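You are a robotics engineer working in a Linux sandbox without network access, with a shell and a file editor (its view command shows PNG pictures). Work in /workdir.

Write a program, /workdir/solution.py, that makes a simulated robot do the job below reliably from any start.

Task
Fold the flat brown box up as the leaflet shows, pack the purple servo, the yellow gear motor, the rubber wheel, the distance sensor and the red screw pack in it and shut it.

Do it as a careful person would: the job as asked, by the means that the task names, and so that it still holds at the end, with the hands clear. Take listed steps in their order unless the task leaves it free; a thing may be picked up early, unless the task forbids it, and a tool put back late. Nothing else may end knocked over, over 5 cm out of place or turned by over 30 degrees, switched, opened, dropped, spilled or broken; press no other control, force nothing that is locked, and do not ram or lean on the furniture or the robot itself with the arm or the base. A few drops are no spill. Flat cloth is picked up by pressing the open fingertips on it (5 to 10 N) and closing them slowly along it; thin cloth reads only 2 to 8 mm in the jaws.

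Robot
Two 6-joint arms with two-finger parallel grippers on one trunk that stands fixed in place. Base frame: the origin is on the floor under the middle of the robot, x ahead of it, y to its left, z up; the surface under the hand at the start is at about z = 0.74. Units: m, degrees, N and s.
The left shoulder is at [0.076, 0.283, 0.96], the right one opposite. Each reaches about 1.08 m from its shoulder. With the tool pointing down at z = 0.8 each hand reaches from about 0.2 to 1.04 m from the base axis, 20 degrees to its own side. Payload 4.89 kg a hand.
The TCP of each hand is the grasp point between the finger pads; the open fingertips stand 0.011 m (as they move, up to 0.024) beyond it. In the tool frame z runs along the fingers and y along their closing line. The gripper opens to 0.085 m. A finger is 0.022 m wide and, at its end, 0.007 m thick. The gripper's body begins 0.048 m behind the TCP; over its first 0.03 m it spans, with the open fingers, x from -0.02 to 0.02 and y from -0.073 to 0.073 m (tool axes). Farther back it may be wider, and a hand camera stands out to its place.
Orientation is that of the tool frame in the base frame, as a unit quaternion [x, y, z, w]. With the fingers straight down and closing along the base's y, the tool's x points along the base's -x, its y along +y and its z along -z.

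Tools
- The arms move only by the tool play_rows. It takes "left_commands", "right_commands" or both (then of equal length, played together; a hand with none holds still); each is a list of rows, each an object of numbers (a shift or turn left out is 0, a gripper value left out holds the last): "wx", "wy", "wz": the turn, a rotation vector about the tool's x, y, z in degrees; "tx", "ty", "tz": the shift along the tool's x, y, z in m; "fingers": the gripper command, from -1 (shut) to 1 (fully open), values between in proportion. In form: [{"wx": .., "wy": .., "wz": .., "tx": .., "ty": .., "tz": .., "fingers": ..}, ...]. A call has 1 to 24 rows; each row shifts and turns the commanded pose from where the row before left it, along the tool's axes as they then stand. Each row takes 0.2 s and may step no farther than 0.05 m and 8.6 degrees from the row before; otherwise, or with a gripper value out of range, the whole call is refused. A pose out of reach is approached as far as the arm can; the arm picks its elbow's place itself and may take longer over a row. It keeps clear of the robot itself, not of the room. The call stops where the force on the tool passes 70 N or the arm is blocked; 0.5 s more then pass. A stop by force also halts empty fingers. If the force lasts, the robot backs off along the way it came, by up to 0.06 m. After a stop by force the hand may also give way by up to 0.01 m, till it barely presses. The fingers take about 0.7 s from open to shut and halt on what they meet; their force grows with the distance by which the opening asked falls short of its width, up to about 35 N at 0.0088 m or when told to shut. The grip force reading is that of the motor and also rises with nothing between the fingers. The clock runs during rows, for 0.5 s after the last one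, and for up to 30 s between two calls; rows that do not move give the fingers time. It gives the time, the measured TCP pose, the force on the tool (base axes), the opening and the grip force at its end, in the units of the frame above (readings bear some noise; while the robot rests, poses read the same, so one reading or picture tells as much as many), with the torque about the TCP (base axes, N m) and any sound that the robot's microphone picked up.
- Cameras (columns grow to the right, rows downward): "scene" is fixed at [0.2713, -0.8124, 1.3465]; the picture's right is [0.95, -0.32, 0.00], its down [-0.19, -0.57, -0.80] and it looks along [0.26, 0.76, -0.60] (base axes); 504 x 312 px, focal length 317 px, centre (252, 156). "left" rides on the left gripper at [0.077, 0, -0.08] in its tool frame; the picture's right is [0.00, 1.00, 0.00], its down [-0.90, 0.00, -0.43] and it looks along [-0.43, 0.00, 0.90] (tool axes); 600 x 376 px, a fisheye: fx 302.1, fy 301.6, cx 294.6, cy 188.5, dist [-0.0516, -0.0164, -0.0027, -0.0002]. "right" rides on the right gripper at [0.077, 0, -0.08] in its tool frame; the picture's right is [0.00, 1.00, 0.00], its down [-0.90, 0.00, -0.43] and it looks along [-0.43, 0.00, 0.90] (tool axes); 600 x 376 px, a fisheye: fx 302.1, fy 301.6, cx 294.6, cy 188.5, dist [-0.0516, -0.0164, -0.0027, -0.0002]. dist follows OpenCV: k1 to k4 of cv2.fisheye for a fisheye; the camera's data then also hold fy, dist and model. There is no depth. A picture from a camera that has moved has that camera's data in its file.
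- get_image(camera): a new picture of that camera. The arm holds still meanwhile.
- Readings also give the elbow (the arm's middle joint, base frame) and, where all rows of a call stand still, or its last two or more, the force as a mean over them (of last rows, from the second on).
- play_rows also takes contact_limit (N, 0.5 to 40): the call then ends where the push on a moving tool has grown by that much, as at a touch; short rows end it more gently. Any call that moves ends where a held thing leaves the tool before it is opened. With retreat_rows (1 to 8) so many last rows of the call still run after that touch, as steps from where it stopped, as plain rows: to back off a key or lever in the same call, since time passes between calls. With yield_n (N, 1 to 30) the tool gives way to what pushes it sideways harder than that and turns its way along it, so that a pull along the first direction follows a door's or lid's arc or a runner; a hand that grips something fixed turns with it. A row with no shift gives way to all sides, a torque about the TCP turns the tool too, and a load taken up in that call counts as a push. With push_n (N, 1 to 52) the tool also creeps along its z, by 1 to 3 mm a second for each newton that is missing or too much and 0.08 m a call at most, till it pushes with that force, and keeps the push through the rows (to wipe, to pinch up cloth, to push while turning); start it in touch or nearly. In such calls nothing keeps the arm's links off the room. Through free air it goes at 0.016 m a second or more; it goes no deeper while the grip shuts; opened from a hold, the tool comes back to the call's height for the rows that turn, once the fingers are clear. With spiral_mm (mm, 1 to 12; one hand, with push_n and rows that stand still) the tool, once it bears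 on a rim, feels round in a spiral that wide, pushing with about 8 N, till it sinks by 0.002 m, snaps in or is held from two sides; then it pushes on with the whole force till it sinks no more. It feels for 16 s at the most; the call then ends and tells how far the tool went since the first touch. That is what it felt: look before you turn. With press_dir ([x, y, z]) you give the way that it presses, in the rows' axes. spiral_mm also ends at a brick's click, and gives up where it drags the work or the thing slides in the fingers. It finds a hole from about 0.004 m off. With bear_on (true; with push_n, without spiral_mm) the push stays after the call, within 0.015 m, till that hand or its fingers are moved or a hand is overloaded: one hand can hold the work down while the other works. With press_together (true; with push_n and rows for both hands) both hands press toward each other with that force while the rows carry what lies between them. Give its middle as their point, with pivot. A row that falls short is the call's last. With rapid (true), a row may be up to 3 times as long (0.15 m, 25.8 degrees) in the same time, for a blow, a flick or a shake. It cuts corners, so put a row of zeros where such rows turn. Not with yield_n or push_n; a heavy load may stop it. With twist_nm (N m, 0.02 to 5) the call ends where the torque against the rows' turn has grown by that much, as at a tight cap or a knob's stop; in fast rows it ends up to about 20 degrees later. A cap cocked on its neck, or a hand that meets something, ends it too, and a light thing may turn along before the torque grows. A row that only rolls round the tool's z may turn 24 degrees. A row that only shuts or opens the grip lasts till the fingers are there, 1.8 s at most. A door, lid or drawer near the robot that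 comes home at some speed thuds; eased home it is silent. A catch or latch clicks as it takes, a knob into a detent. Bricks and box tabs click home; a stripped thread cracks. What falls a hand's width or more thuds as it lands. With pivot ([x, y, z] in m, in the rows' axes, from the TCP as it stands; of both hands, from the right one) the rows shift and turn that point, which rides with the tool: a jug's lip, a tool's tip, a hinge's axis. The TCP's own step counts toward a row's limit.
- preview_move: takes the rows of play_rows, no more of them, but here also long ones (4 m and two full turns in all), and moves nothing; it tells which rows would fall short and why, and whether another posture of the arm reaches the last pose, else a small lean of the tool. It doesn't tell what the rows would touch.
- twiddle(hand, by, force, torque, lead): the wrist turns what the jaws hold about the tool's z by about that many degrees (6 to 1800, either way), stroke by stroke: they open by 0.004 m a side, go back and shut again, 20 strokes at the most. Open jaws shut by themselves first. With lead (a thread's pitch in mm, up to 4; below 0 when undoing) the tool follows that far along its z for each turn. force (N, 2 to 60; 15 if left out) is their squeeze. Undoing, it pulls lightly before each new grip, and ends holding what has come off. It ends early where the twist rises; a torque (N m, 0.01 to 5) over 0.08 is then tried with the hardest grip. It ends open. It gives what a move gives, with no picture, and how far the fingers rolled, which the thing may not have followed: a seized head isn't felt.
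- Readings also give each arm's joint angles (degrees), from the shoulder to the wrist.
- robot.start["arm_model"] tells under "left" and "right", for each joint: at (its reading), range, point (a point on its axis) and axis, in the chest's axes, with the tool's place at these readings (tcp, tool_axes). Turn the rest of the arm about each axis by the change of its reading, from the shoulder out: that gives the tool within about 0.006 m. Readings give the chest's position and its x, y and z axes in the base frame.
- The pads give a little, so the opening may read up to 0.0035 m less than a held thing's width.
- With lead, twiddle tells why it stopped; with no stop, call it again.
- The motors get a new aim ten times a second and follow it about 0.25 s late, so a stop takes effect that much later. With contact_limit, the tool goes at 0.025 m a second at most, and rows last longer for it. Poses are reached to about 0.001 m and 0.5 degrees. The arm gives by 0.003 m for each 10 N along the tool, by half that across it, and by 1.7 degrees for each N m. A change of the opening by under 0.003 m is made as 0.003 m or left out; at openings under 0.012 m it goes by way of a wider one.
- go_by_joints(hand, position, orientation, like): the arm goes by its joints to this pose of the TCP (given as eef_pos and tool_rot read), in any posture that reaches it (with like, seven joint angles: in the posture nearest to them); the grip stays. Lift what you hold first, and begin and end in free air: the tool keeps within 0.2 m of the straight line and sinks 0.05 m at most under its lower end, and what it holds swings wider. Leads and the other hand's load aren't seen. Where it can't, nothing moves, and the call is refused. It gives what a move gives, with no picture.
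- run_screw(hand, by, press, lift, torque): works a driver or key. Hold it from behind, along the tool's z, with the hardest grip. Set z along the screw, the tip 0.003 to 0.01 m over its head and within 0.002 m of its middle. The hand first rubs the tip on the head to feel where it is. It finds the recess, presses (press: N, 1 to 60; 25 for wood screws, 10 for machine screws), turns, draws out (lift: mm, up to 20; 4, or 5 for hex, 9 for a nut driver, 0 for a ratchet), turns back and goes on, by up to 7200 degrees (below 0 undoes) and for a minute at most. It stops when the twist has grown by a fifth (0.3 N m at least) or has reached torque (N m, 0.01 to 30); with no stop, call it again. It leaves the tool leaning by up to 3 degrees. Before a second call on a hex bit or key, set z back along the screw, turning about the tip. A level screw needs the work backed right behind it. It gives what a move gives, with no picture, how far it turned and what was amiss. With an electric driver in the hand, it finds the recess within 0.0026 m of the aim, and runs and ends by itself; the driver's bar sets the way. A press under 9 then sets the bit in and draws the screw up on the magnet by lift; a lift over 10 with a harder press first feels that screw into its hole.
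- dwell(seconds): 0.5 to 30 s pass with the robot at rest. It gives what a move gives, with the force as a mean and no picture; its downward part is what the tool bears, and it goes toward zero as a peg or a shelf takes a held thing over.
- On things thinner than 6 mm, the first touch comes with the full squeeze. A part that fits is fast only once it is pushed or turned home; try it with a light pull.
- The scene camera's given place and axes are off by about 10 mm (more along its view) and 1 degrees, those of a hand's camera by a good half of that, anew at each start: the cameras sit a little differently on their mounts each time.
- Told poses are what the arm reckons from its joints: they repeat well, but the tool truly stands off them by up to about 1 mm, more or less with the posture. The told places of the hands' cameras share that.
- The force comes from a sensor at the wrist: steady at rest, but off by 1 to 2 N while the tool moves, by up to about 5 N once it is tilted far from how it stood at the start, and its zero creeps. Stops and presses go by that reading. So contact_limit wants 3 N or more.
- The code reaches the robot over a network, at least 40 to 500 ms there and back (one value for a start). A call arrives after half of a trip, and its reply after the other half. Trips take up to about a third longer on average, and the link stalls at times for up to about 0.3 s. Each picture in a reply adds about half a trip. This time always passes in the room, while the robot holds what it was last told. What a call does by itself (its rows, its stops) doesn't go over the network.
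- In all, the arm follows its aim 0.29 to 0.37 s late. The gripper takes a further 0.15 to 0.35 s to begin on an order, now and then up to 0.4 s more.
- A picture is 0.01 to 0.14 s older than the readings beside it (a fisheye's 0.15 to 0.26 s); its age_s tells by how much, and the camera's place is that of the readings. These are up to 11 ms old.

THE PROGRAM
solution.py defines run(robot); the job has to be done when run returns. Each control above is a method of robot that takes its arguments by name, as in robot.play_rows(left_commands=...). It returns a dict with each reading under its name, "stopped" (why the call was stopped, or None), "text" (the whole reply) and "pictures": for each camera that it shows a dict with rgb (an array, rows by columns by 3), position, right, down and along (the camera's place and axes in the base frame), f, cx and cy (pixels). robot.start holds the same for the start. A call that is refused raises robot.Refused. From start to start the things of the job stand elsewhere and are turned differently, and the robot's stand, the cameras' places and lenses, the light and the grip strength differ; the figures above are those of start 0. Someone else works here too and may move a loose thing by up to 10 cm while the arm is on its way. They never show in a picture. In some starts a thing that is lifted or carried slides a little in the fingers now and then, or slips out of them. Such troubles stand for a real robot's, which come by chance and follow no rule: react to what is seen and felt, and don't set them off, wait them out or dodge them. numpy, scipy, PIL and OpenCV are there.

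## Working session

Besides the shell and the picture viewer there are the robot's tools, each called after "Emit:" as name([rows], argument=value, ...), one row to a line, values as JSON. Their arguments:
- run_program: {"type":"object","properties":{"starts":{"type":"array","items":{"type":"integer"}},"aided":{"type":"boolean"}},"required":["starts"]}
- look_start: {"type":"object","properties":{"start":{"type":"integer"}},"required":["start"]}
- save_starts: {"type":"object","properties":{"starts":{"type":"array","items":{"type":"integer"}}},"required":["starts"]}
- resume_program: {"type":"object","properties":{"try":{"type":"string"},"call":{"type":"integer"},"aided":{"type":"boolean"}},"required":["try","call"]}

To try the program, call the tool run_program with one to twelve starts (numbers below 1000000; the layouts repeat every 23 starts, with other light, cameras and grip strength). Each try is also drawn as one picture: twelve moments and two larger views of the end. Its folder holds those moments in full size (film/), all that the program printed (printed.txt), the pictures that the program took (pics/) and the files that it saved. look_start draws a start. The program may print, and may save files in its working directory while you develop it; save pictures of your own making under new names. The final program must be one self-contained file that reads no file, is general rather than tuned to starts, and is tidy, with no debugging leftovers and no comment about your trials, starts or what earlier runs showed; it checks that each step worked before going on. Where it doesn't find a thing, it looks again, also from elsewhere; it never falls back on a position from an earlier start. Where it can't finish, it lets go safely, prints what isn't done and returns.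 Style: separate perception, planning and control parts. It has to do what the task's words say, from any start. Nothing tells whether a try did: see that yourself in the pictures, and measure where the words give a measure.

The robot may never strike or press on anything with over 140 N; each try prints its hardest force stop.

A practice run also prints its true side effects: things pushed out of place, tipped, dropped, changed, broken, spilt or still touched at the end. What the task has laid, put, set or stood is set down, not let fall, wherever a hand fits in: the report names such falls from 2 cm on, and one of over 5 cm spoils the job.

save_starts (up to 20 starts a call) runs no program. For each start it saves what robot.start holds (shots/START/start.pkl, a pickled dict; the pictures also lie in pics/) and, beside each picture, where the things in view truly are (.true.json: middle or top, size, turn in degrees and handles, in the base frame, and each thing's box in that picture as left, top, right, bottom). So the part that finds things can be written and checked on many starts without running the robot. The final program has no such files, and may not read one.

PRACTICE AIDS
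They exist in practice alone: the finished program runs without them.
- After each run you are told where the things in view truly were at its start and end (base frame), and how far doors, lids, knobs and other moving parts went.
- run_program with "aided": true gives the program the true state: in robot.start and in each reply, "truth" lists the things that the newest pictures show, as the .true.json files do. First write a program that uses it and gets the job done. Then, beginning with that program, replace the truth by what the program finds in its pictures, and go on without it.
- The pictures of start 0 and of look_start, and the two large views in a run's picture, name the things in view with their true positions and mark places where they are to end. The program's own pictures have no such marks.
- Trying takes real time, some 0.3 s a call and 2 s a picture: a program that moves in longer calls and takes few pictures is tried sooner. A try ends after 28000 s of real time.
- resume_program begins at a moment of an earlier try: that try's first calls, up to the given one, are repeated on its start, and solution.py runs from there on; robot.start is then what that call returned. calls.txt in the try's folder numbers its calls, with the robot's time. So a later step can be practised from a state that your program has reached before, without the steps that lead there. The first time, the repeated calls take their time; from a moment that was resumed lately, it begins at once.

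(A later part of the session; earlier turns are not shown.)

View /tmp/m.png

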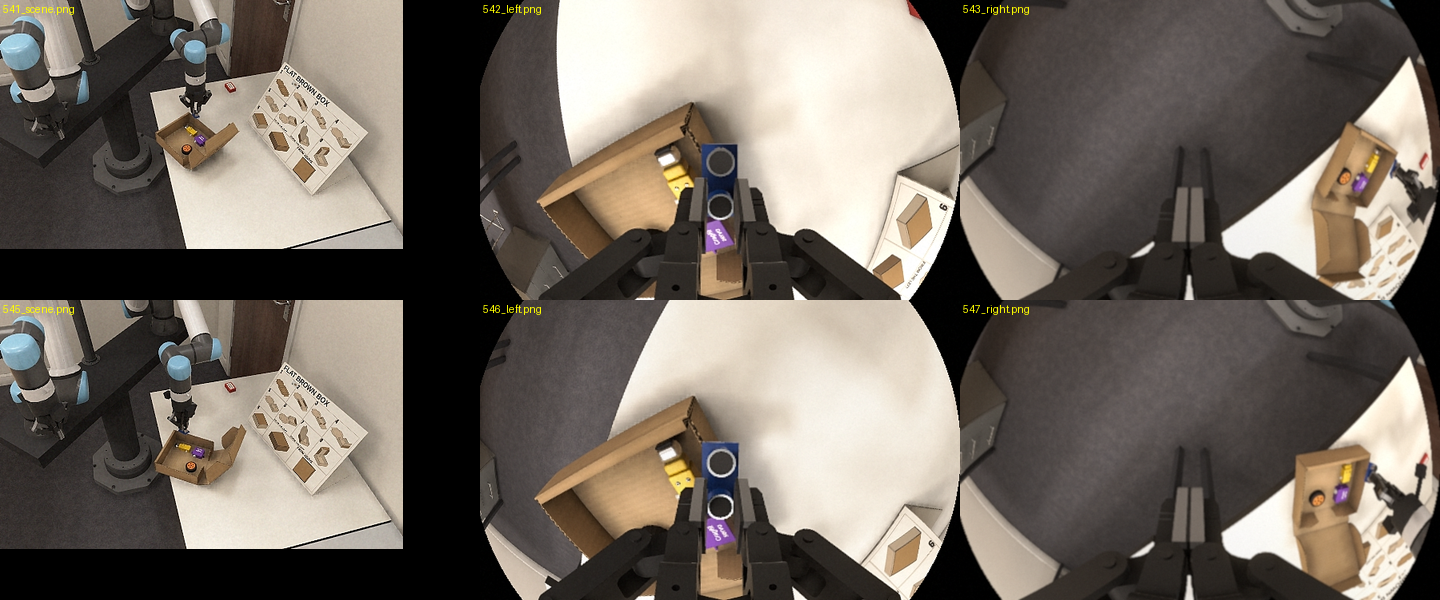

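```bash
cd /workdir/dev; wc -l src/*.py; cat src/s1_geometry.py src/s2_arm.py
```

```text
  264 src/s1_geometry.py
  116 src/s2_arm.py
  449 src/s3_perception.py
  215 src/s4_strokes.py
  183 src/s5_planner.py
  158 src/s6_control.py
  331 src/s7_job.py
 1716 total
"""Fold a flat mailer box, pack five parts into it and shut it, with two arms.

All lengths are millimetres, all angles degrees. The box frame has its origin in
the middle of the box's floor on the table: a runs across the box, b toward its
front wall, z up. A hand's pose is that of its closed fingertips.
"""
import functools
import itertools
import math
from collections import namedtuple

import cv2
import numpy as np
from scipy.linalg import block_diag
from scipy.ndimage import gaussian_filter1d
from scipy.optimize import least_squares
from scipy.spatial.transform import Rotation

# ------------------------------------------------------------------ geometry

X, Y, Z = np.eye(3)
TABLE = 740.0
HANDS = ("left", "right")
Pose = namedtuple("Pose", "p R")
Block = namedtuple("Block", "centre R half")


class Trouble(Exception):
    """A step could not be done."""


def other(hand):
    return "right" if hand == "left" else "left"


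def sin(angle):
    return math.sin(math.radians(angle))


def cos(angle):
    return math.cos(math.radians(angle))


def length(v):
    return np.linalg.norm(v, axis=-1)


def unit(v):
    return v / np.maximum(length(v), 1e-12)[..., None]


def wrap(angle):
    return (angle + 180.0) % 360.0 - 180.0


def turn(axis, angle):
    """The rotation about a unit axis, for one angle or an array of them."""
    x, y, z = axis
    cross, angle = np.array([[0, -z, y], [z, 0, -x], [-y, x, 0]]), np.radians(angle)[..., None, None]
    return np.eye(3) + np.sin(angle) * cross + (1 - np.cos(angle)) * (cross @ cross)


def heading(angle):
    return np.array([cos(angle), sin(angle), 0.0])


def azimuth(v):
    return math.degrees(math.atan2(v[1], v[0]))


def attitude(camera, lean=0.0, toward=0.0):
    """Fingers down, the camera at an azimuth, the wrist leaning toward another one."""
    upright = np.column_stack([heading(camera), heading(camera - 90.0), -Z])
    return turn(heading(toward + 90.0), lean) @ upright


def raised(pose, height):
    """The pose moved straight up to a height, unless it is above that already."""
    return Pose(np.append(pose.p[:2], max(pose.p[2], height)), pose.R)


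def distance_to(blocks, points):
    """How far each point is from the nearest block."""
    nearest = np.full(points.shape[:-1], 1e3)
    for block in blocks:
        outside = np.abs((points - block.centre) @ block.R) - block.half
        nearest = np.minimum(nearest, length(np.maximum(outside, 0)))
    return nearest


class Frame:
    """A level frame: a place on the table and a turn about the vertical."""

    def __init__(self, x, y, angle, height=0.0):
        self.origin = np.array([x, y, TABLE + height])
        self.angle = float(angle)
        self.R = turn(Z, angle)

    def point(self, local):
        return self.origin + np.asarray(local, float) @ self.R.T

    def local(self, point):
        return (point - self.origin) @ self.R

    def pose(self, local):
        return Pose(self.point(local.p), self.R @ local.R)

    def moved(self, a, b, angle, height=0.0):
        x, y, z = self.point((a, b, height))
        return Frame(x, y, self.angle + angle, z - TABLE)

    def apart(self, frame, radius):
        """How far a point at this radius may lie from its twin in another frame."""
        return length(frame.origin - self.origin) + radius * abs(math.radians(wrap(frame.angle - self.angle)))


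# ----------------------------------------------------- the box and the parts

CARD = 3.0
Panel = namedtuple("Panel", "parent hinge out outline")
Part = namedtuple("Part", "size grip width slot")


def die_cut():
    """The panels of the flat blank, each after the one that it hangs on."""
    def mirrored(half):
        return half + [(-a, b) for a, b in reversed(half)]

    panels = {
        "floor": Panel(None, (0, 0), 0, mirrored([(86.5, -86.5), (86.5, 86.5)])),
        "front wall": Panel("floor", (0, 86.5), 90, mirrored([(86.5, 86.5), (86.5, 140)])),
        "wall top": Panel("front wall", (0, 140), 90, mirrored([(83.7, 140), (83.7, 146.3)])),
        "inner wall": Panel("wall top", (0, 146.3), 90,
                            mirrored([(83.7, 146.3), (81, 197.8), (64.5, 197.8), (64, 200.7), (33, 200.7), (32, 197.8)])),
        "back wall": Panel("floor", (0, -86.5), 270, mirrored([(86.5, -86.5), (86.5, -139.7)])),
        "lid": Panel("back wall", (0, -139.7), 270, mirrored([(83.2, -139.7), (83.2, -304)])),
        "flap": Panel("lid", (0, -302.7), 270, mirrored([(78, -302.7), (66, -348)])),
    }
    wing = [(82.5, -146.6), (96.6, -151.5), (110, -165), (120.3, -181.4), (127.4, -198), (127.4, -279.6), (82.5, -297)]
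    ear = [(91, 83.3), (138, 83.3), (138, 122.5), (128, 143.3), (91, 143.3)]
    side = [(86.5, -83.3), (140, -83.3), (140, 83.3), (86.5, 83.3)]
    for name, s, out in (("far", 1, 0), ("near", -1, 180)):
        panels[name + " side"] = Panel("floor", (86.5 * s, 0), out, [(a * s, b) for a, b in side])
        panels[name + " wing"] = Panel("lid", (82.5 * s, -238), out, [(a * s, b) for a, b in wing])
        for end, e in (("front", 1), ("back", -1)):
            panels[f"{name} {end} ear"] = Panel(name + " side", (90 * s, 83.3 * e), 90 * e,
                                                [(a * s, b * e) for a, b in ear])
    return panels


PANELS = die_cut()

# Each part's size, where along it the jaws take it, how wide it is there, and its place in the box.
PARTS = {
    "purple servo": Part((54, 42, 20), -6, 36, (42, -40, 90)),
    "yellow gear motor": Part((65, 36, 19), -4, 22, (46, 32, 90)),
    "rubber wheel": Part((41, 41, 18), 0, 41, (-30, -36, 0)),
    "distance sensor": Part((46, 22, 18), 0, 20, (-3, 13, 90)),
    "red screw pack": Part((52, 34, 18), 0, 34, (-46, 41, 0)),
}


def is_round(name):
    return PARTS[name].size[0] == PARTS[name].size[1]


def family(name):
    """A panel and all that hang on it."""
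    return [name] + [n for child, panel in PANELS.items() if panel.parent == name for n in family(child)]


@functools.cache
def border(name):
    """Points along a panel's outline, in the middle of the card, and the outline's direction at each."""
    corners = np.insert(np.array(PANELS[name].outline, float), 2, CARD / 2, axis=1)
    return np.array([(a + (k + 0.5) / count * (b - a), unit(b - a)) for a, b in zip(corners, np.roll(corners, -1, axis=0))
                     for count in [math.ceil(length(b - a) / 9)] for k in range(count)])


def rim(name):
    return border(name)[:, 0]


def tangents(name):
    return border(name)[:, 1]


@functools.cache
def spots(name, spacing):
    """Points spread evenly over a panel."""
    polygon = np.float32(PANELS[name].outline)
    low, high = polygon.min(0), polygon.max(0)
    axes = [a + (np.arange(n) + 0.5) / n * (b - a) for a, b, n in zip(low, high, np.round((high - low) / spacing))]
    return np.array([(a, b, CARD / 2) for a, b in itertools.product(*axes)
                     if cv2.pointPolygonTest(polygon, (a, b), False) > 0]).reshape(-1, 3)


class Box:
    """Where the box is and how far each of its creases is folded."""

    def __init__(self, frame, angles=None):
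        self.frame = frame
        self.angles = angles or dict.fromkeys(PANELS, 0.0)

    def folded(self, angles):
        return Box(self.frame, {**self.angles, **angles})

    def placed(self):
        """For each panel, the motion that takes its points from the flat blank to the base frame."""
        poses = {None: Pose(self.frame.origin, self.frame.R)}
        for name, panel in PANELS.items():
            hinge, parent = np.array([*panel.hinge, CARD / 2]), poses[panel.parent]
            fold = turn(heading(panel.out - 90), self.angles[name])
            poses[name] = Pose(parent.p + parent.R @ hinge - parent.R @ fold @ hinge, parent.R @ fold)
        return poses

    def points(self, name, flat):
        """Where points of the flat blank are now; for arrays of angles, a set of points for each."""
        p, R = self.placed[name]
        return p[..., None, :] + np.asarray(flat, float) @ np.swapaxes(R, -1, -2)

    def hinge(self, name):
        """A point on a panel's crease, and the axis that it folds about."""
        panel = PANELS[name]
        return self.points(name, [*panel.hinge, CARD / 2]), self.placed[name].R @ heading(panel.out - 90)

    def blocks(self, names=PANELS):
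        """Those of the panels that stand up from the table."""
        blocks = []
        for name in names:
            if self.points(name, rim(name))[:, 2].max() > TABLE + 8:
                low, high = rim(name).min(0), rim(name).max(0)
                blocks.append(Block(self.points(name, (low + high) / 2)[0], self.placed[name].R,
                                    (high - low + CARD * Z) / 2))
        return blocks


class Scene:
    """What is known of the things on the table."""

    def __init__(self):
        self.box = None
        self.parts = {}
        self.table = None
        self.obstacles = []

    def mark_table(self):
        """The table reaches at least as far as the things that lie on it."""
        points = [point for name in PANELS for point in self.box.points(name, rim(name))]
        points += [block.centre for block in self.part_blocks() + self.obstacles]
        self.table = cv2.convexHull(np.float32([point[:2] for point in points]))

    def on_table(self, points):
        return all(cv2.pointPolygonTest(self.table, (x, y), False) >= 0 for x, y, _ in points)

    def part_blocks(self, without=None):
        return [Block(frame.point(PARTS[name].size[2] / 2 * Z), frame.R, np.array(PARTS[name].size) / 2)
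                for name, frame in self.parts.items() if name != without]

    def is_packed(self, name):
        return name in self.parts and np.abs(self.box.frame.local(self.parts[name].origin)[:2]).max() < 62


# ------------------------------------------------------------------ the arms

TIP = 24.0          # closed fingertips beyond the TCP
MAX_GAP = 85.0
PAD = 11.0          # half a finger's width
NAIL = 6.35         # a fingertip's thickness
KNUCKLE = 13.0      # a finger's thickness above its tip
STAND = (158, 802)  # front and top of the plate that bears both arms

# The robot's body as spheres. Links: how many, radius, and the room that the robot keeps round them.
LINK_SPHERES = {"base": (3, 60, 26), "shoulder": (3, 60, 26), "upper arm": (8, 50, 26), "elbow": (3, 55, 20),
                "forearm": (9, 38, 20), "wrist 1": (4, 40, 20), "wrist 2": (3, 40, 20), "wrist 3": (5, 40, 14)}
# Hand: tool x, tool y, height above the fingertips, radius, and its share in a jaw's travel.
HAND_SPHERES = np.array(
    [(0, 0, 103, 36, 0), (-33, 0, 130, 24, 0), (50, 0, 125, 18, 0), (80, 16, 120, 19, 0), (80, -16, 120, 19, 0)]
    + [(0, s * y, height, radius, s * share) for s in (1, -1) for y, height, radius, share in
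       ((45, 92, 20, 0.2), (28, 70, 19, 0.6), (13, 50, 14, 1), (1, 32, 12, 1), (1, 12, 12, 1))])
LINK_OF = np.array([name for name, (count, _, _) in LINK_SPHERES.items() for _ in range(count)]
                   + ["finger" if height < 60 else "hand" for height in HAND_SPHERES[:, 2]])
RADIUS = np.array([r for count, r, _ in LINK_SPHERES.values() for _ in range(count)] + list(HAND_SPHERES[:, 3]))
PADDED = RADIUS + [LINK_SPHERES[name][2] if name in LINK_SPHERES else 5 for name in LINK_OF]
FINGERS = LINK_OF == "finger"
OUTER = np.isin(LINK_OF, ["wrist 1", "wrist 2", "wrist 3", "hand", "finger"])
OWN_PAIRS = np.nonzero(np.outer(np.isin(LINK_OF, ["base", "shoulder", "upper arm"]), OUTER)
                       | np.outer(LINK_OF == "forearm", LINK_OF == "hand"))


def shortening(gap):
    """How far the fingertips draw back as the jaws open."""
    return 57.0 - math.sqrt(57.0**2 - (gap / 2 - 5.5)**2)


def hand_body(p, R, gap):
    """The centres of the hand's spheres, for arrays of poses."""
    x, y, height, _, share = HAND_SPHERES.T
    local = np.column_stack([x, y + share * gap / 2, -height - np.abs(share) * shortening(gap)])
    return p[..., None, :] + local @ np.swapaxes(R, -1, -2)


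def room_between(first, second):
    """The clearance between each of the first and each of the second postures of the two arms."""
    a, b = (np.float32(centres.reshape(-1, 3) - TABLE * Z) for centres in (first, second))
    squared = np.sum(a * a, 1)[:, None] + np.sum(b * b, 1) - 2 * a @ b.T
    apart = np.sqrt(np.maximum(squared, 0)).reshape(len(first), len(PADDED), len(second), len(PADDED))
    return ((apart - np.float32(PADDED)).min(3) - PADDED[:, None]).min(1)


class Arm:
    """Kinematics of one arm in its elbow-up posture."""

    def __init__(self, model, chest, side):
        point = np.array(model["point"]) * 1000 + chest
        self.side = side
        self.base = point[0]
        self.upper = length(np.cross(point[3] - point[1], model["axis"][1]))
        self.fore = length(point[4] - point[3])
        self.offset = abs((point[5] - point[0]) @ np.array(model["axis"][1]))
        self.wrist = length(np.cross(point[6] - point[5], model["axis"][6]))
        self.tool = abs((point[5] - chest - np.array(model["tcp"]) * 1000) @ np.array(model["axis"][6])) + TIP
        self.range = np.delete(np.array(model["range"]), 2, axis=0)

    def wrist_axes(self, p, along):
        """The wrist's centre, the shoulder's pan, the level axis of the arm's plane and the axis of wrist 2."""
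        centre = p - self.tool * along
        d = centre - self.base
        radius = np.maximum(np.hypot(d[..., 0], d[..., 1]), self.offset + 1)
        pan = np.arctan2(d[..., 1], d[..., 0]) + self.side * np.arcsin(self.offset / radius)
        out = np.stack([np.cos(pan), np.sin(pan), 0 * pan], -1)
        return centre, pan, out, unit(np.cross(along, np.cross(Z, out)))

    def roll(self, p, R):
        w = self.wrist_axes(p, R[..., 2])[3]
        return self.side * np.arctan2(-np.sum(w * R[..., 1], -1), -np.sum(w * R[..., 0], -1))

    def body(self, p, R, gap):
        """For arrays of poses: the spheres' centres, and how far the arm is from its limits and from itself."""
        along = R[..., 2]
        centre, pan, out, w = self.wrist_axes(p, along)
        n = -self.side * np.cross(Z, out)
        knee = centre - self.wrist * w
        r, z = np.sum((knee - self.base) * out, -1), (knee - self.base)[..., 2]
        span = np.hypot(r, z)
        bend = np.arccos(np.clip((span**2 - self.upper**2 - self.fore**2) / (2 * self.upper * self.fore), -1, 1))
        lift = np.arctan2(r, z) - np.arctan2(self.fore * np.sin(bend), self.upper + self.fore * np.cos(bend))
        pitch = lift + bend + np.pi / 2 - np.arctan2(np.sum(w * out, -1), w[..., 2])
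        swing = np.arccos(np.clip(np.sum(along * n, -1), -1, 1))
        joints = np.degrees(np.stack([-self.side * pan, lift, bend, pitch, swing, self.roll(p, R)], -1))

        base = self.base + 0 * out
        upper = self.upper * (np.sin(lift)[..., None] * out + np.cos(lift)[..., None] * Z)
        elbow, end = base + upper + 7 * n, knee + (7 - self.offset) * n
        rods = [(base - 100 * Z, base + 20 * Z), (base + 38 * n, base + 158 * n),
                (base + 138 * n + 0.12 * upper, base + 138 * n + 0.9 * upper), (elbow + 20 * n, elbow + 140 * n),
                (elbow + 0.1 * (end - elbow), elbow + 0.92 * (end - elbow)), (end - 25 * n, end + 90 * n),
                (knee - 10 * w, knee + 70 * w), (centre - 20 * along, centre + 115 * along)]
        links = [np.linspace(a, b, count, axis=-2) for (a, b), (count, _, _) in zip(rods, LINK_SPHERES.values())]
        centres = np.concatenate(links + [hand_body(p, R, gap)], -2)

        i, j = OWN_PAIRS
        own = (length(centres[..., i, :] - centres[..., j, :]) - PADDED[i] - PADDED[j]).min(-1)
        travel = np.minimum(joints - self.range[:, 0], self.range[:, 1] - joints).min(-1)
        stand = (length(np.maximum(centres[..., OUTER, ::2] - STAND, 0)) - PADDED[OUTER]).min(-1)
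        return centres, np.minimum.reduce([own, stand, 4 * (travel - 3), self.upper + self.fore - span - 5])

    def between(self, start, end):
        """Poses on a straight line, with the last joint turning the way that its range allows."""
        first, last = (math.degrees(self.roll(*pose)) for pose in (start, end))
        count = math.ceil(max(2, abs(last - first) / 16, length(end.p - start.p) / 40))
        poses = []
        for s in np.linspace(0, 1, count + 1)[1:]:
            p, along = start.p + s * (end.p - start.p), unit(start.R[:, 2] + s * (end.R[:, 2] - start.R[:, 2]))
            x = turn(along, -self.side * (first + s * (last - first))) @ -self.wrist_axes(p, along)[3]
            poses.append(Pose(p, np.column_stack([x, np.cross(along, x), along])))
        return poses
```

```bash
cd /workdir/dev; cat src/s4_strokes.py src/s5_planner.py
```

```text
# ----------------------------------------------------- planning: the strokes

HOVER = 130.0       # fingertip height between strokes
CARRY = 80.0        # fingertip height with a part in the jaws
PRELOAD = 6.5       # how far inside an edge the fingertip aims to lift it
BITE = 9.0          # fingertip height when it takes a part

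# A stroke is one way to do something: legs of poses in the box frame, and a cost.
Stroke = namedtuple("Stroke", "cost legs gap")
# A task offers strokes for one hand and aids for the other. The stroke touches some panels and sweeps them
# through some angles. The aid must lie within a few centimetres of it along "across". The outcome gives
# the least and the usual angle that each crease keeps.
Task = namedtuple("Task", "strokes aids touched sweep across outcome")

FLOOR_SPOTS = list(itertools.product((-50, -25, 0, 25, 50), (-50, -25, 0, 30, 55)))
LID_SPOTS = list(itertools.product((-50, -25, 0, 25, 50), (-170, -200, -230, -260)))

# The outer pad's edge (b, z), the opening and the lean, as the jaws roll the inner wall over into its slots.
STRADDLE = [(150, 36, 85, 55), (125, 30, 85, 55), (105, 38, 85, 55), (88.5, 40, 85, 55), (88.5, 40, 58, 50),
            (88.5, 40, 53, 37), (88.5, 40, 48, 24), (88.5, 36, 44, 14), (88.5, 28, 44, 5), (88.5, 11, 44, 0),
            (88.5, 11, 26, 0), (88.5, 11, 13, 0)]
# The creases that the locked front wall holds square.
LOCKED = [name for name in PANELS if name.endswith(("side", "front ear")) or name in family("front wall")]


def variants(legs, face, side, offsets, swings=(0, 20, -20), gap=0.0):
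    """The same stroke elsewhere along the crease, with the hand turned about or swung in its leading face."""
    corner = NAIL if face is X else PAD
    strokes = []
    for (rank, offset), swing, flip in itertools.product(enumerate(offsets), swings, (0, 180)):
        twist = turn(face, swing) @ turn(Z, flip)
        moved = [[Pose(p + offset * side - corner * abs(sin(swing)) * R[:, 2], R @ twist) for p, R in leg]
                 for leg in legs]
        strokes.append(Stroke(0.3 * rank + abs(swing) / 20 + flip / 900, moved, gap))
    return strokes


def holds(spots):
    """Ways to pin the card to the table with the shut fingers."""
    stances = [(0.5, attitude(camera)) for camera in range(0, 360, 90)]
    stances += [(abs(lean - 22) / 20 + flip / 600, attitude(toward + flip, lean, toward))
                for lean in (15, 25, 35) for toward in range(0, 360, 45) for flip in (0, 180)]
    return [Stroke(cost + math.hypot(a, 0) / 500, [[Pose(np.array([a, b, 14.0]), R)]], 0.0)
            for a, b in spots for cost, R in stances]


def edge_lift(name, reach, rise, clear):
    """Legs that set the fingertip down beside a panel's free edge and lift that edge, pressed against it."""
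    panel = PANELS[name]
    root, out, R = np.array([*panel.hinge, 0.0]), heading(panel.out), attitude(panel.out)
    entry = [Pose(root + (reach + PAD + 7 + clear) * out + 7 * Z, R), Pose(root + (reach + PAD + 7) * out + 2.5 * Z, R)]
    arc = []
    for t in np.linspace(0, rise, 6):
        radius = reach - np.interp(t, (25, 50), (PRELOAD, PRELOAD / 2))
        arc.append(Pose(root + (PAD + radius * cos(t) + CARD / 2 * sin(t)) * out + (radius * sin(t) - 2.5 * (t > 0)) * Z, R))
    return entry, arc


def crease_task(name, reach, lever, over, outcome, offsets=(0, 25, -25), clear=0.0):
    """Lifts a panel and folds it past its place, as the card springs back."""
    panel = PANELS[name]
    root, out, R = np.array([*panel.hinge, 0.0]), heading(panel.out), attitude(panel.out)
    entry, arc = edge_lift(name, reach, 50, clear)

    def on_face(t):
        return root + (PAD + lever * cos(t) + CARD / 2 * sin(t)) * out + (lever * sin(t) + CARD / 2 * (1 - cos(t))) * Z

    heights = np.linspace(arc[-1].p[2], on_face(90)[2], 6)[1:-1]
    fold = [root + (PAD + (reach - CARD) * cos(t) + CARD / 2 * sin(t)) * out + z * Z
            for t, z in zip((58, 66, 74, 82), heights)]
    fold += [on_face(t) for t in np.linspace(90, over, 8)]
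    back = [on_face(t) + 2 * Z for t in np.linspace(over, 90, 5)]
    back.append(on_face(90) + (10 + max(reach * cos(outcome[0]), clear)) * out + 5 * Z)
    legs = [entry, arc, [Pose(p, R) for p in fold], [Pose(p, R) for p in back]]
    side = heading(panel.out + 90)
    return Task(variants(legs, X, side, offsets), holds(LID_SPOTS if panel.parent == "lid" else FLOOR_SPOTS),
                family(name), [{name: t} for t in (90, (90 + over) / 2, over)], side, {name: outcome})


def ear_task(name, box, over, outcome):
    """Sweeps an ear round its crease; the fingertip pushes low, so as not to bend the side wall back."""
    sa, sb = np.sign(PANELS[name].hinge)
    root = np.array([sa * (86.5 + 18 * cos(box.angles[PANELS[name].parent])), sb * 83.3, 19.0])
    away = azimuth((-0.6 * sa, 0.8 * sb))
    paths = [[root + np.interp(t, (-60, 30), (58, 42)) * np.array([-sa * sin(t - 21.6), sb * cos(t - 21.6), 0])
              for t in turns] for turns in (np.linspace(box.angles[name] - 25, over, 18),
                                            np.linspace(over, outcome[1] - 3, 8))]
    strokes, corner = [], box.blocks([name, PANELS[name].parent])
    for (lean, aside), camera in itertools.product(((18, 0), (18, 30), (18, -30), (8, 0), (18, 60), (18, -60)),
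                                                   range(0, 360, 45)):
        R = attitude(away + camera, lean, away + aside)
        sweep, back = ([Pose(p + 6 * R[:, 2], R) for p in path] for path in paths)
        cost = (18 - lean * cos(aside)) / 10 * (1 + abs(sin(camera))) + abs(sin(camera)) / 2
        if (distance_to(corner, hand_body(*box.frame.pose(sweep[0]), 0)) - HAND_SPHERES[:, 3]).min() > 4:
            strokes.append(Stroke(cost, [sweep[:1], sweep[1:], back[1:]], 0.0))
    return Task(strokes, holds(FLOOR_SPOTS), [name], [{name: 90}, {name: over}], None, {name: outcome})


def curl_task(lean):
    """Lifts the far end of the front panels a little and pushes it back, so that they buckle at the wall's top.

    A finger that leans over the edge does so even where the wall has risen already.
    """
    entry, arc = edge_lift("front wall", 109.5, 30, 0)
    R = attitude(90, lean, 270)
    push, back = ([Pose(np.array([0, b + PAD * cos(lean), z + PAD * sin(lean)]), R) for b, z in path]
                  for path in ([(178, 47), (162, 51), (150, 54), (140, 54), (129, 50), (109, 44), (93, 41)], [(159, 40), (184, 60)]))
    return Task(variants([entry, arc, push, back], X, X, (0, 12, -12)), holds(FLOOR_SPOTS), family("front wall"),
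                [{"front wall": 30, "wall top": 130}], X, {"front wall": (-5, 7), "wall top": (45, 69)})


def lock_task():
    """Takes the front wall and the inner wall between the jaws and closes them on each other."""
    poses = []
    for b, z, gap, lean in STRADDLE:
        R = attitude(180, lean, 90)
        poses.append(Pose(np.array([0, b, z]) + gap / 2 * np.array([0, -cos(lean), sin(lean)])
                          + shortening(gap) * R[:, 2], R))
    return Task(variants([poses[:1], poses[1:]], Y, X, (0,), (0, 15, -15), STRADDLE[0][2]), holds(FLOOR_SPOTS),
                family("front wall") + [name for name in PANELS if "front ear" in name],
                [{"front wall": 90, "wall top": t} for t in (60, 90, 135)], X,
                {**dict.fromkeys(LOCKED, (0, 90)), "front wall": (80, 90)})


def behind_lid(wall, lid, radius, lean):
    """The back of the fingers against the outside of the lid, or of the back wall where the radius is negative."""
    slope = wall + lid
    normal = np.array([0, sin(slope), cos(slope)])
    crease = np.array([0, -86.5 - 53.2 * cos(wall), CARD / 2 + 53.2 * sin(wall)])
    touch = crease + radius * np.array([0, -cos(slope), sin(slope)]) - CARD / 2 * normal
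    front, up = np.array([0, cos(lean), sin(lean)]), np.array([0, -sin(lean), cos(lean)])
    corner = max((NAIL * front, KNUCKLE * front + 6.5 * up, -NAIL * front), key=lambda v: v @ normal)
    return Pose(touch - corner, attitude(180, lean, 270))


def over_crease(lean, height):
    """The back of the fingers rolling over the top edge of the upright back wall."""
    front, up = np.array([0, cos(lean), sin(lean)]), np.array([0, -sin(lean), cos(lean)])
    return Pose(np.array([0, -89.9, 54.7]) - KNUCKLE * front - height * up, attitude(180, lean, 270))


def from_behind(points, lean):
    return [Pose(np.array([0, b, z], float), attitude(180, lean, 270)) for b, z in points]


def lid_task():
    """Raises the lid by its flap, so that it stays ajar for a finger."""
    arc = [(-144.7 - 181 * cos(t), 181 * sin(t) - 3) for t in np.linspace(6.5, 70, 9)]
    legs = [from_behind(points, 42) for points in ([(-365, 17)], arc, arc[-2:-5:-1] + [(-350, 110)])]
    return Task(variants(legs, Y, X, (0, 25, -25)), holds(FLOOR_SPOTS), family("back wall"),
                [{"back wall": 25, "lid": 60}], None, {"lid": (9, 16)})


def back_wall_task():
    """Scoops the lid up, slides down to its root and pushes the back wall upright."""
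    scoop = from_behind([(-292, 25)] + [(-139.7 - 154 * cos(t), 154 * sin(t)) for t in np.linspace(12, 45, 5)], 50)
    slide = [behind_lid(*state, 50) for state in ((8, 50, 145), (8, 63, 140), (8, 63, 60), (10, 62, 20))]
    push = [behind_lid(wall, lid, 8, 45) for wall, lid in ((15, 58), (28, 52), (42, 46), (58, 42), (74, 39), (90, 37))]
    legs = [from_behind([(-350, 25)], 50), scoop + slide + push, push[-2:1:-1] + from_behind([(-235, 45)], 45)]
    return Task(variants(legs, Y, X, (0, 25, -25)), holds(FLOOR_SPOTS), family("back wall"),
                [{"back wall": 90, "lid": 40}], None, {"back wall": (28, 40), "lid": (15, 33)})


def shut_task():
    """One hand brings the back wall and the lid over; the other stops the box, then tucks the flap in."""
    wall = [behind_lid(angle, 0, -13, lean) for angle, lean in ((28, 50), (45, 42), (60, 35), (75, 25), (88, 10))]
    roll = [over_crease(*state) for state in ((0, 20), (-10, 20), (-20, 20), (-30, 20), (-34, 10), (-36, 0))]
    lid = [behind_lid(80, 75, radius, lean) for radius, lean in ((25, -25), (45, -5), (65, 10))]
    lower = [[behind_lid(90, angle, 59, 10)] for angle in (72, 84, 93)]
    legs = [from_behind([(-235, 30)], 50), from_behind([(-160, 16)], 50) + wall + roll + lid, *lower]

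    def in_front(points, lean):
        return [Pose(np.array([0, b, z], float), attitude(90, lean, 90)) for b, z in points]

    aids = [in_front([(120, 45)], 45), in_front([(97, 36)], 45),
            in_front([(140, 40), (150, 84)], 45) + in_front([(135, 84)], 8),
            in_front([(102.5, 81.5), (97.5, 73.5), (91, 66.5), (82, 62)], 8), in_front([(80, 64)], 30),
            in_front([(110, 75), (150, 100)], 30)]
    return Task(variants(legs, Y, X, (0, 20, -20)), variants(aids, X, X, (0, 20, -20)), list(PANELS), [], X,
                {"back wall": (84, 90), "lid": (86, 90)})


def drags(wall, angle, shift):
    """Ways to pinch a standing wall and take the box along by a shift (a, b, turn)."""
    panel = PANELS[wall]
    out = heading(panel.out)
    pinch = Pose(np.array([*panel.hinge, 28.0]) + (28 / math.tan(math.radians(angle)) - 3 * (wall == "front wall")) * out,
                 attitude(panel.out + 90, 90 - angle, panel.out))
    strokes = variants([[pinch]], Y, heading(panel.out + 90), (0,), gap=40.0)
    steps = [(s * np.array([*shift[:2], 0]), turn(Z, s * shift[2])) for s in np.linspace(0, 1, 7)[1:]]
    return [Stroke(cost, [[entry], [Pose(by + R @ entry.p, R @ entry.R) for by, R in steps]], gap)
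            for cost, ((entry,),), gap in strokes]


def overviews():
    """Sets of high poses from which the hand cameras see the table; the later ones are for a second look."""
    def high(x, y, camera):
        return Pose(np.array([x, y, TABLE + 330.0]), attitude(camera))

    return [[{"left": high(420, 200, 180), "right": high(420, -400, 180)},
             {"left": high(560, 120, 170), "right": high(560, -260, 190)}],
            [{"left": high(700, 250, 150), "right": high(720, -250, 180)},
             {"left": high(450, 300, 90), "right": high(620, -450, 230)}],
            [{"left": high(480, 100, 0), "right": high(480, -450, 290)}]]


def grasps(name):
    """Ways to take a part across its width, in the part's own frame."""
    part = PARTS[name]
    turns = range(0, 180, 30) if is_round(name) else [0]
    return [stroke for angle in turns for stroke in
            variants([[Pose(np.array([part.grip, 0, BITE - shortening(part.width)]), attitude(angle))]], Y, X, (0,),
                     (0, 15, -15, 30, -30, 40, -40), part.size[1] + 20)]


# ------------------------------------------- planning: choices and free ways

COMFORT = 25.0      # clearance beyond which more is of no use
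PARK = {"left": Pose(np.array([400.0, 480.0, TABLE + 330]), attitude(180)),
        "right": Pose(np.array([400.0, -560.0, TABLE + 330]), attitude(180))}
EASY = 2.5          # the cost of a task that is not worth improving on
# Shifts of the box (a, b, turn), by what they cost.
SHIFTS = sorted((2 + math.hypot(a, b) / 50 + abs(angle) / 10, (a, b, angle)) for a, b, angle in itertools.product(
    (-50, -25, 0, 25, 50, 80), (-40, 0, 40, 80, 120, 160), (-30, -20, -10, 0, 10, 20)))


def strain(room):
    return np.where(room < 0, np.inf, 8 * np.maximum(1 - room / COMFORT, 0) ** 2)


def stacked(poses):
    return Pose(np.array([pose.p for pose in poses]), np.array([pose.R for pose in poses]))


def samples(stroke):
    """A few poses that stand for a stroke, with two on the way down to it and one above its end."""
    poses = [pose for leg in stroke.legs for pose in leg]
    kept = sorted({*np.linspace(0, len(poses) - 1, min(len(poses), 9)).round().astype(int),
                   *np.cumsum([len(leg) for leg in stroke.legs]) - 1})
    return stacked([raised(poses[0], HOVER), raised(poses[0], HOVER / 2), *(poses[k] for k in kept),
                    raised(poses[-1], HOVER)])


class Planner:
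    """Chooses the strokes that leave the arms most room, and finds the ways between them."""

    def __init__(self, arms, scene):
        self.arms = arms
        self.scene = scene

    def room(self, hand, poses, gap, walls, touching):
        """The arm's spheres and their least clearance at each pose; touching fingers are left out."""
        centres, room = self.arms[hand].body(*poses, gap)
        near = centres[..., -len(HAND_SPHERES):, :]
        table = np.where(FINGERS, 1e3, centres[..., 2] - TABLE - RADIUS).min(-1)
        card = (distance_to(walls, near) - HAND_SPHERES[:, 3] + 1e3 * touching * FINGERS[-len(HAND_SPHERES):]).min(-1)
        leaflet = (distance_to(self.scene.obstacles, centres) - RADIUS).min(-1) - 6
        return centres, np.minimum.reduce([room, 3 * table, 3 * card, leaflet])

    def rate(self, hand, strokes, frame, walls, touching=False, taking=None):
        """The cost of each stroke for a hand, and the arm's spheres along it."""
        p, R = stacked([samples(stroke) for stroke in strokes])
        centres, room = self.room(hand, Pose(frame.point(p), frame.R @ R), strokes[0].gap, walls, touching)
        near = centres[..., -len(HAND_SPHERES):, :]
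        parts = (distance_to(self.scene.part_blocks(taking), near) - HAND_SPHERES[:, 3]).min((-1, -2))
        crowding = 10 * np.maximum(1 - parts / 8, 0) ** 2
        return np.array([stroke.cost for stroke in strokes]) + strain(room.min(-1)) + crowding, centres

    def rate_alone(self, hand, *arguments):
        """The cost of each stroke for a hand while the other is parked."""
        costs, bodies = self.rate(hand, *arguments)
        parked = self.arms[other(hand)].body(*stacked([PARK[other(hand)]]), MAX_GAP)[0]
        return costs + strain(room_between(np.concatenate(bodies), parked).reshape(len(costs), -1).min(1))

    def pair(self, task, box, shunned=None):
        """The cost of the best way to do a task, the working hand, its stroke and the other hand's aid."""
        swept = [block for angles in task.sweep for block in box.folded(angles).blocks(task.touched)]
        untouched = [name for name in PANELS if name not in task.touched]
        spots = np.array([aid.legs[0][0].p for aid in task.aids])
        best = (np.inf, None, None, None)
        for hand in HANDS:
            costs, bodies = self.rate(hand, task.strokes, box.frame, box.blocks(untouched), touching=True)
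            costs += 6 * (hand == shunned)
            if costs.min() >= best[0]:
                continue
            aid_costs, aid_bodies = self.rate(other(hand), task.aids, box.frame, box.blocks(), not task.sweep)
            aid_costs += strain(3 * (distance_to(swept, aid_bodies[:, 2]) - RADIUS).min(-1))
            for k in np.argsort(costs)[:16]:
                total = costs[k] + aid_costs
                if task.across is not None:
                    offset = np.abs((spots - task.strokes[k].legs[0][0].p) @ task.across)
                    total += np.where(offset > 40, np.inf, offset / 60)
                hopeful = np.argsort(total)[:np.sum(total < best[0])]
                for some in np.array_split(hopeful, len(hopeful) // 100 + 1):
                    if some.size and total[some[0]] < best[0]:
                        total[some] += strain(self.apart(bodies[k], aid_bodies[some]))
                        j = some[np.argmin(total[some])]
                        if total[j] < best[0]:
                            best = (total[j], hand, task.strokes[k], task.aids[j])
        return best

    @staticmethod
    def apart(worker, aids):
        """The clearance between a stroke and each aid: while the aid goes down, and while the stroke runs."""
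        waiting = room_between(worker[:1], np.concatenate(aids)).reshape(len(aids), -1)
        working = room_between(worker, np.concatenate(aids[:, 2:-1])).min(0).reshape(len(aids), -1)
        return np.minimum(waiting.min(1), working.min(1))

    def fits(self, box, now):
        """Whether the box would lie on the table, no nearer to the other things than is safe or than now."""
        def nearness(candidate):
            outline = np.concatenate([candidate.points(name, rim(name)) for name in PANELS])
            return np.array([min(distance_to(self.scene.part_blocks(), outline).min(), 30),
                             min(distance_to(self.scene.obstacles, outline).min(), 20)])

        feet = [(a, b, 0) for a in (-70, 70) for b in (80, -80)] + [(a, -270, 0) for a in (-50, 50)]
        return self.scene.on_table(box.frame.point(feet)) and (nearness(box) >= nearness(now) - 1).all()

    def relocation(self, task, cost):
        """The hand, stroke and shift that drag the box to where the task is roomy, if that is worth it."""
        box, best = self.scene.box, None
        walls = [name for name in ("front wall", "far side", "near side") if box.angles[name] > 65][:1]
        for size, shift in SHIFTS if walls else []:
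            if size + EASY >= cost:
                break
            stages = [Box(box.frame.moved(*(s * np.array(shift))), box.angles) for s in (1, 0.7, 0.35)]
            if all(self.fits(stage, box) for stage in stages):
                there = size + max(self.pair(task, stages[0])[0], EASY)
                strokes = drags(walls[0], box.angles[walls[0]], shift)
                for hand in HANDS if there < cost else []:
                    costs = there + self.rate_alone(hand, strokes, box.frame, [])
                    if costs.min() < cost:
                        cost, best = costs.min(), (hand, strokes[np.argmin(costs)], shift)
        return best

    def close_views(self):
        """For each hand, low poses round the blank that turn its camera different ways."""
        views = []
        for hand, camera in itertools.product(HANDS, (90, 180, 270)):
            strokes = [Stroke(abs(b - middle) / 50 + abs(a) / 30 + abs(turned) / 15,
                              [[Pose(np.array([a, b, 170.0]), attitude(camera + turned))]], 0.0)
                       for middle in [-80 - 90 * sin(camera)] for a in (-40, 0, 40, 80)
                       for b in range(-250, 101, 50) for turned in (0, 30, -30)]
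            costs = self.rate_alone(hand, strokes, self.scene.box.frame, [])
            if costs.min() < np.inf:
                views.append({hand: self.scene.box.frame.pose(strokes[np.argmin(costs)].legs[0][0])})
        return views

    def transfer(self, name, box):
        """The cost of the best way to pack a part, the hand, its grasp, and the part's place in the box frame."""
        strokes, (a, b, angle) = grasps(name), PARTS[name].slot
        walls, best = box.blocks(), (np.inf, None, None, None)
        for hand in HANDS:
            taking = self.rate_alone(hand, strokes, self.scene.parts[name], walls, False, name)
            for flip in range(0, 360, 30 if is_round(name) else 180):
                fitting = [abs((turn(Z, flip) @ stroke.legs[0][0].R[:, 1]) @ Y) > 0.99 for stroke in strokes]
                narrow = [stroke._replace(gap=PARTS[name].width + 8) for stroke in strokes]
                placing = self.rate_alone(hand, narrow, box.frame.moved(a, b, angle + flip, CARD), walls, True, name)
                total = np.where(fitting, taking + placing, np.inf)
                if total.min() < best[0]:
                    best = (total.min(), hand, strokes[np.argmin(total)], (a, b, angle + flip, CARD))
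        return best

    def route(self, hand, start, end, gap, partner):
        """The lowest roomy way over to a pose, and its least clearance."""
        walls = self.scene.box.blocks() if self.scene.box else []
        ways = []
        for height in (0, 190, 260, 340):
            first, last = raised(start, TABLE + height), raised(end, TABLE + height)
            across = self.arms[hand].between(first, last)
            upright = [Pose(p, low.R) for low, high in ((start, first), (end, last)) for p in np.linspace(low.p, high.p, 5)]
            centres, room = self.room(hand, stacked(upright + across), gap, walls, False)
            room = np.minimum(room, room_between(centres, partner)[:, 0])
            ways.append((round(room.min() - min(room[0] - 3, 0)), [first, *across, end]))
            if ways[-1][0] >= COMFORT / 2:
                break
        return max(ways, key=lambda way: way[0])

    def arrange(self, poses, gaps, targets):
        """Moves, hand by hand, to the targets; a hand that is in the other's way goes aside first."""
        orders = []
        for count, first in itertools.product(range(3), HANDS):
            aside = [(hand, PARK[hand]) for hand in (other(first), first)[:count]]
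            now, moves, least = dict(poses), [], np.inf
            for hand, target in aside + [(hand, targets[hand]) for hand in (first, other(first)) if hand in targets]:
                partner = self.arms[other(hand)].body(*stacked([now[other(hand)]]), gaps[other(hand)])[0]
                room, way = self.route(hand, now[hand], target, gaps[hand], partner)
                now[hand], least = target, min(least, room)
                moves.append((hand, way))
            if least >= COMFORT / 2:
                return moves
            orders.append((least, moves))
        least, moves = max(orders, key=lambda order: order[0])
        if least < 0:
            raise Trouble("the arms find no free way")
        return moves
```

```bash
cd /workdir/dev; cat src/s6_control.py
```

```text
# ------------------------------------------------------------------- control

GIVE = 0.42         # how far a fingertip lags behind its aim, for each newton against it


def tip_pose(reading, hand):
    R = Rotation.from_quat(reading[hand + "_tool_rot"]).as_matrix()
    return Pose(np.array(reading[hand + "_eef_pos"]) * 1000 + TIP * R[:, 2], R)


def rows_between(start, end, step):
    a, b = (pose.p - TIP * pose.R[:, 2] for pose in (start, end))
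    twist = Rotation.from_matrix(start.R.T @ end.R).as_rotvec()
    count = math.ceil(max(length(b - a) / step, math.degrees(length(twist)) / 8.0) - 0.02)
    rows, R = [], start.R
    for _ in range(count):
        values = [*(R.T @ (b - a) / count / 1000), *np.degrees(twist / count)]
        rows.append({key: float(v) for key, v in zip(("tx", "ty", "tz", "wx", "wy", "wz"), values)})
        R = R @ cv2.Rodrigues(twist / count)[0]
    return rows


def jaw_command(gap):
    return float(np.clip(2 * gap / MAX_GAP - 1, -1, 1))


class Hands:
    """Moves the hands by rows. It keeps each hand's aim, and its trail since it was last in free air."""

    def __init__(self, robot):
        self.robot = robot
        self.reading = robot.start
        self.aim = {hand: self.pose(hand) for hand in HANDS}
        self.trail = {hand: [] for hand in HANDS}

    def pose(self, hand):
        return tip_pose(self.reading, hand)

    def force(self, hand):
        return np.array(self.reading[hand + "_force"])

    def gap(self, hand):
        return max(self.reading[hand + "_finger_gap"] * 1000, 0.0)

    def holds(self, hand):
        return self.gap(hand) > 8 and self.reading[hand + "_grasp_force"] > 8

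    def reckon_aim(self, hand):
        """Takes the aim from where the hand is and what it pushes against."""
        self.aim[hand] = Pose(self.pose(hand).p - GIVE * self.force(hand), self.pose(hand).R)

    def play(self, hand, rows, **options):
        """Tells whether all rows ran."""
        for first in range(0, len(rows), 24):
            try:
                self.reading = self.robot.play_rows(**{hand + "_commands": rows[first:first + 24]}, **options)
            except self.robot.Refused as refusal:
                raise Trouble(f"the {hand} arm refused a move: {refusal}") from None
            if self.reading["stopped"]:
                return False
        return True

    def follow(self, hand, poses, step, limit=None, gap=None):
        """Passes through the poses, by at most a step in each row; tells whether it got to the last."""
        rows = [row for a, b in itertools.pairwise([self.aim[hand], *poses]) for row in rows_between(a, b, step)]
        if gap is not None and abs(gap - self.gap(hand)) > 2:
            rows += [{} for _ in range(3 - len(rows))]
            for row, opening in zip(rows, np.linspace(self.gap(hand), gap, len(rows) + 1)[1:]):
                row["fingers"] = jaw_command(opening)
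        done = not rows or self.play(hand, rows + [{}], **({"contact_limit": limit} if limit else {}))
        self.aim[hand] = poses[-1] if done and poses else self.pose(hand)
        return done

    def travel(self, hand, poses, step=40.0):
        """Moves through free air."""
        done = self.follow(hand, poses, step)
        self.aim[hand], self.trail[hand] = self.pose(hand), []
        if not done or length(self.aim[hand].p - poses[-1].p) > 8:
            raise Trouble(f"the {hand} hand did not arrive")

    def trace(self, hand, poses, step=8.0, limit=35):
        """Moves in touch with the work."""
        self.trail[hand] += [self.aim[hand], *poses]
        if not self.follow(hand, poses, step, limit) or length(self.pose(hand).p - poses[-1].p) > 20:
            raise Trouble(f"the {hand} hand is blocked")

    def squeeze_along(self, hand, pose, gap):
        """Moves while the jaws close. Card that gives way between them ends a call, so it goes on after that."""
        self.trail[hand] += [self.aim[hand], pose]
        for _ in range(4):
            self.follow(hand, [pose], 6.0, 40, gap)
            if length(self.pose(hand).p - pose.p) < 6:
                return
            self.reckon_aim(hand)
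        raise Trouble(f"the {hand} hand is blocked")

    def descend(self, hand, pose):
        """Comes down to a pose, feeling its way over the last part."""
        above = raised(pose, max(pose.p[2] + 12, TABLE + 62))
        self.trail[hand] += [self.aim[hand], above]
        if not self.follow(hand, [above], 30.0):
            raise Trouble(f"the {hand} hand is blocked")
        self.trace(hand, [pose], limit=8)

    def shift(self, hand, by, step, limit=None):
        return self.follow(hand, [Pose(self.aim[hand].p + by, self.aim[hand].R)], step, limit)

    def rise(self, hand, height=HOVER):
        """Lifts the hand off its work."""
        if self.force(hand)[2] > 12:
            self.shift(hand, 25 * Z, 12.0)
            self.aim[hand] = self.pose(hand)
        self.travel(hand, [raised(self.aim[hand], TABLE + height)], 25.0)

    def back_out(self, hand):
        """Goes back along the trail, from its first pose that is near the hand."""
        if self.trail[hand]:
            apart = length(stacked(self.trail[hand]).p - self.pose(hand).p)
            here = np.argmax(apart < apart.min() + 5)
            self.reckon_aim(hand)
            self.follow(hand, self.trail[hand][:here][::-1], 12.0, 40)
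            self.aim[hand] = self.pose(hand)
        self.rise(hand)

    def set_gap(self, hand, gap):
        """Opens or shuts the jaws; tells the opening that they come to."""
        self.play(hand, [{"fingers": jaw_command(gap)}])
        return self.gap(hand)

    def bear_down(self, hand, force):
        """Presses straight down and keeps that push while the other hand works."""
        def press(rows):
            self.play(hand, rows, push_n=force, press_dir=(self.pose(hand).R.T @ -Z).tolist(), bear_on=True)

        before = self.force(hand)
        press([{}] * 10)
        p, R = self.pose(hand)
        # The arm bends sideways as it presses; unrelieved, that would drag the card along.
        press(rows_between(Pose(p, R), Pose(p + GIVE * (self.force(hand) - before) * (X + Y), R), 3.0) + [{}] * 2)
        self.aim[hand] = self.pose(hand)
        if self.force(hand)[2] < 0.6 * force:
            raise Trouble(f"the {hand} hand finds nothing to hold down")

    def skim(self, hand, bearing):
        """Feels for the table and bears on it with a force; below zero it stays just clear, in case it judders."""
        before = self.force(hand)[2]
        self.shift(hand, (TABLE - 1.5 - self.aim[hand].p[2]) * Z, 0.5)
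        excess = self.force(hand)[2] - before - bearing
        if abs(excess) > 1.2:
            self.shift(hand, 0.35 * excess * Z, 0.5)

    def lever(self, hand, arc, free):
        """Carries an edge along an arc, pressed against it; tells from the force in free air whether it slipped off."""
        inward = unit((arc[-1].p - arc[0].p) * (X + Y))
        preload = (free - self.force(hand)) @ inward
        missing = np.clip(PRELOAD - GIVE * preload, -3, 4)
        self.trace(hand, [Pose(p + missing * inward, R) for p, R in [self.aim[hand], *arc[1:]]], 20.0, None)
        return preload > 4 and (free - self.force(hand)) @ inward < 2.5
```

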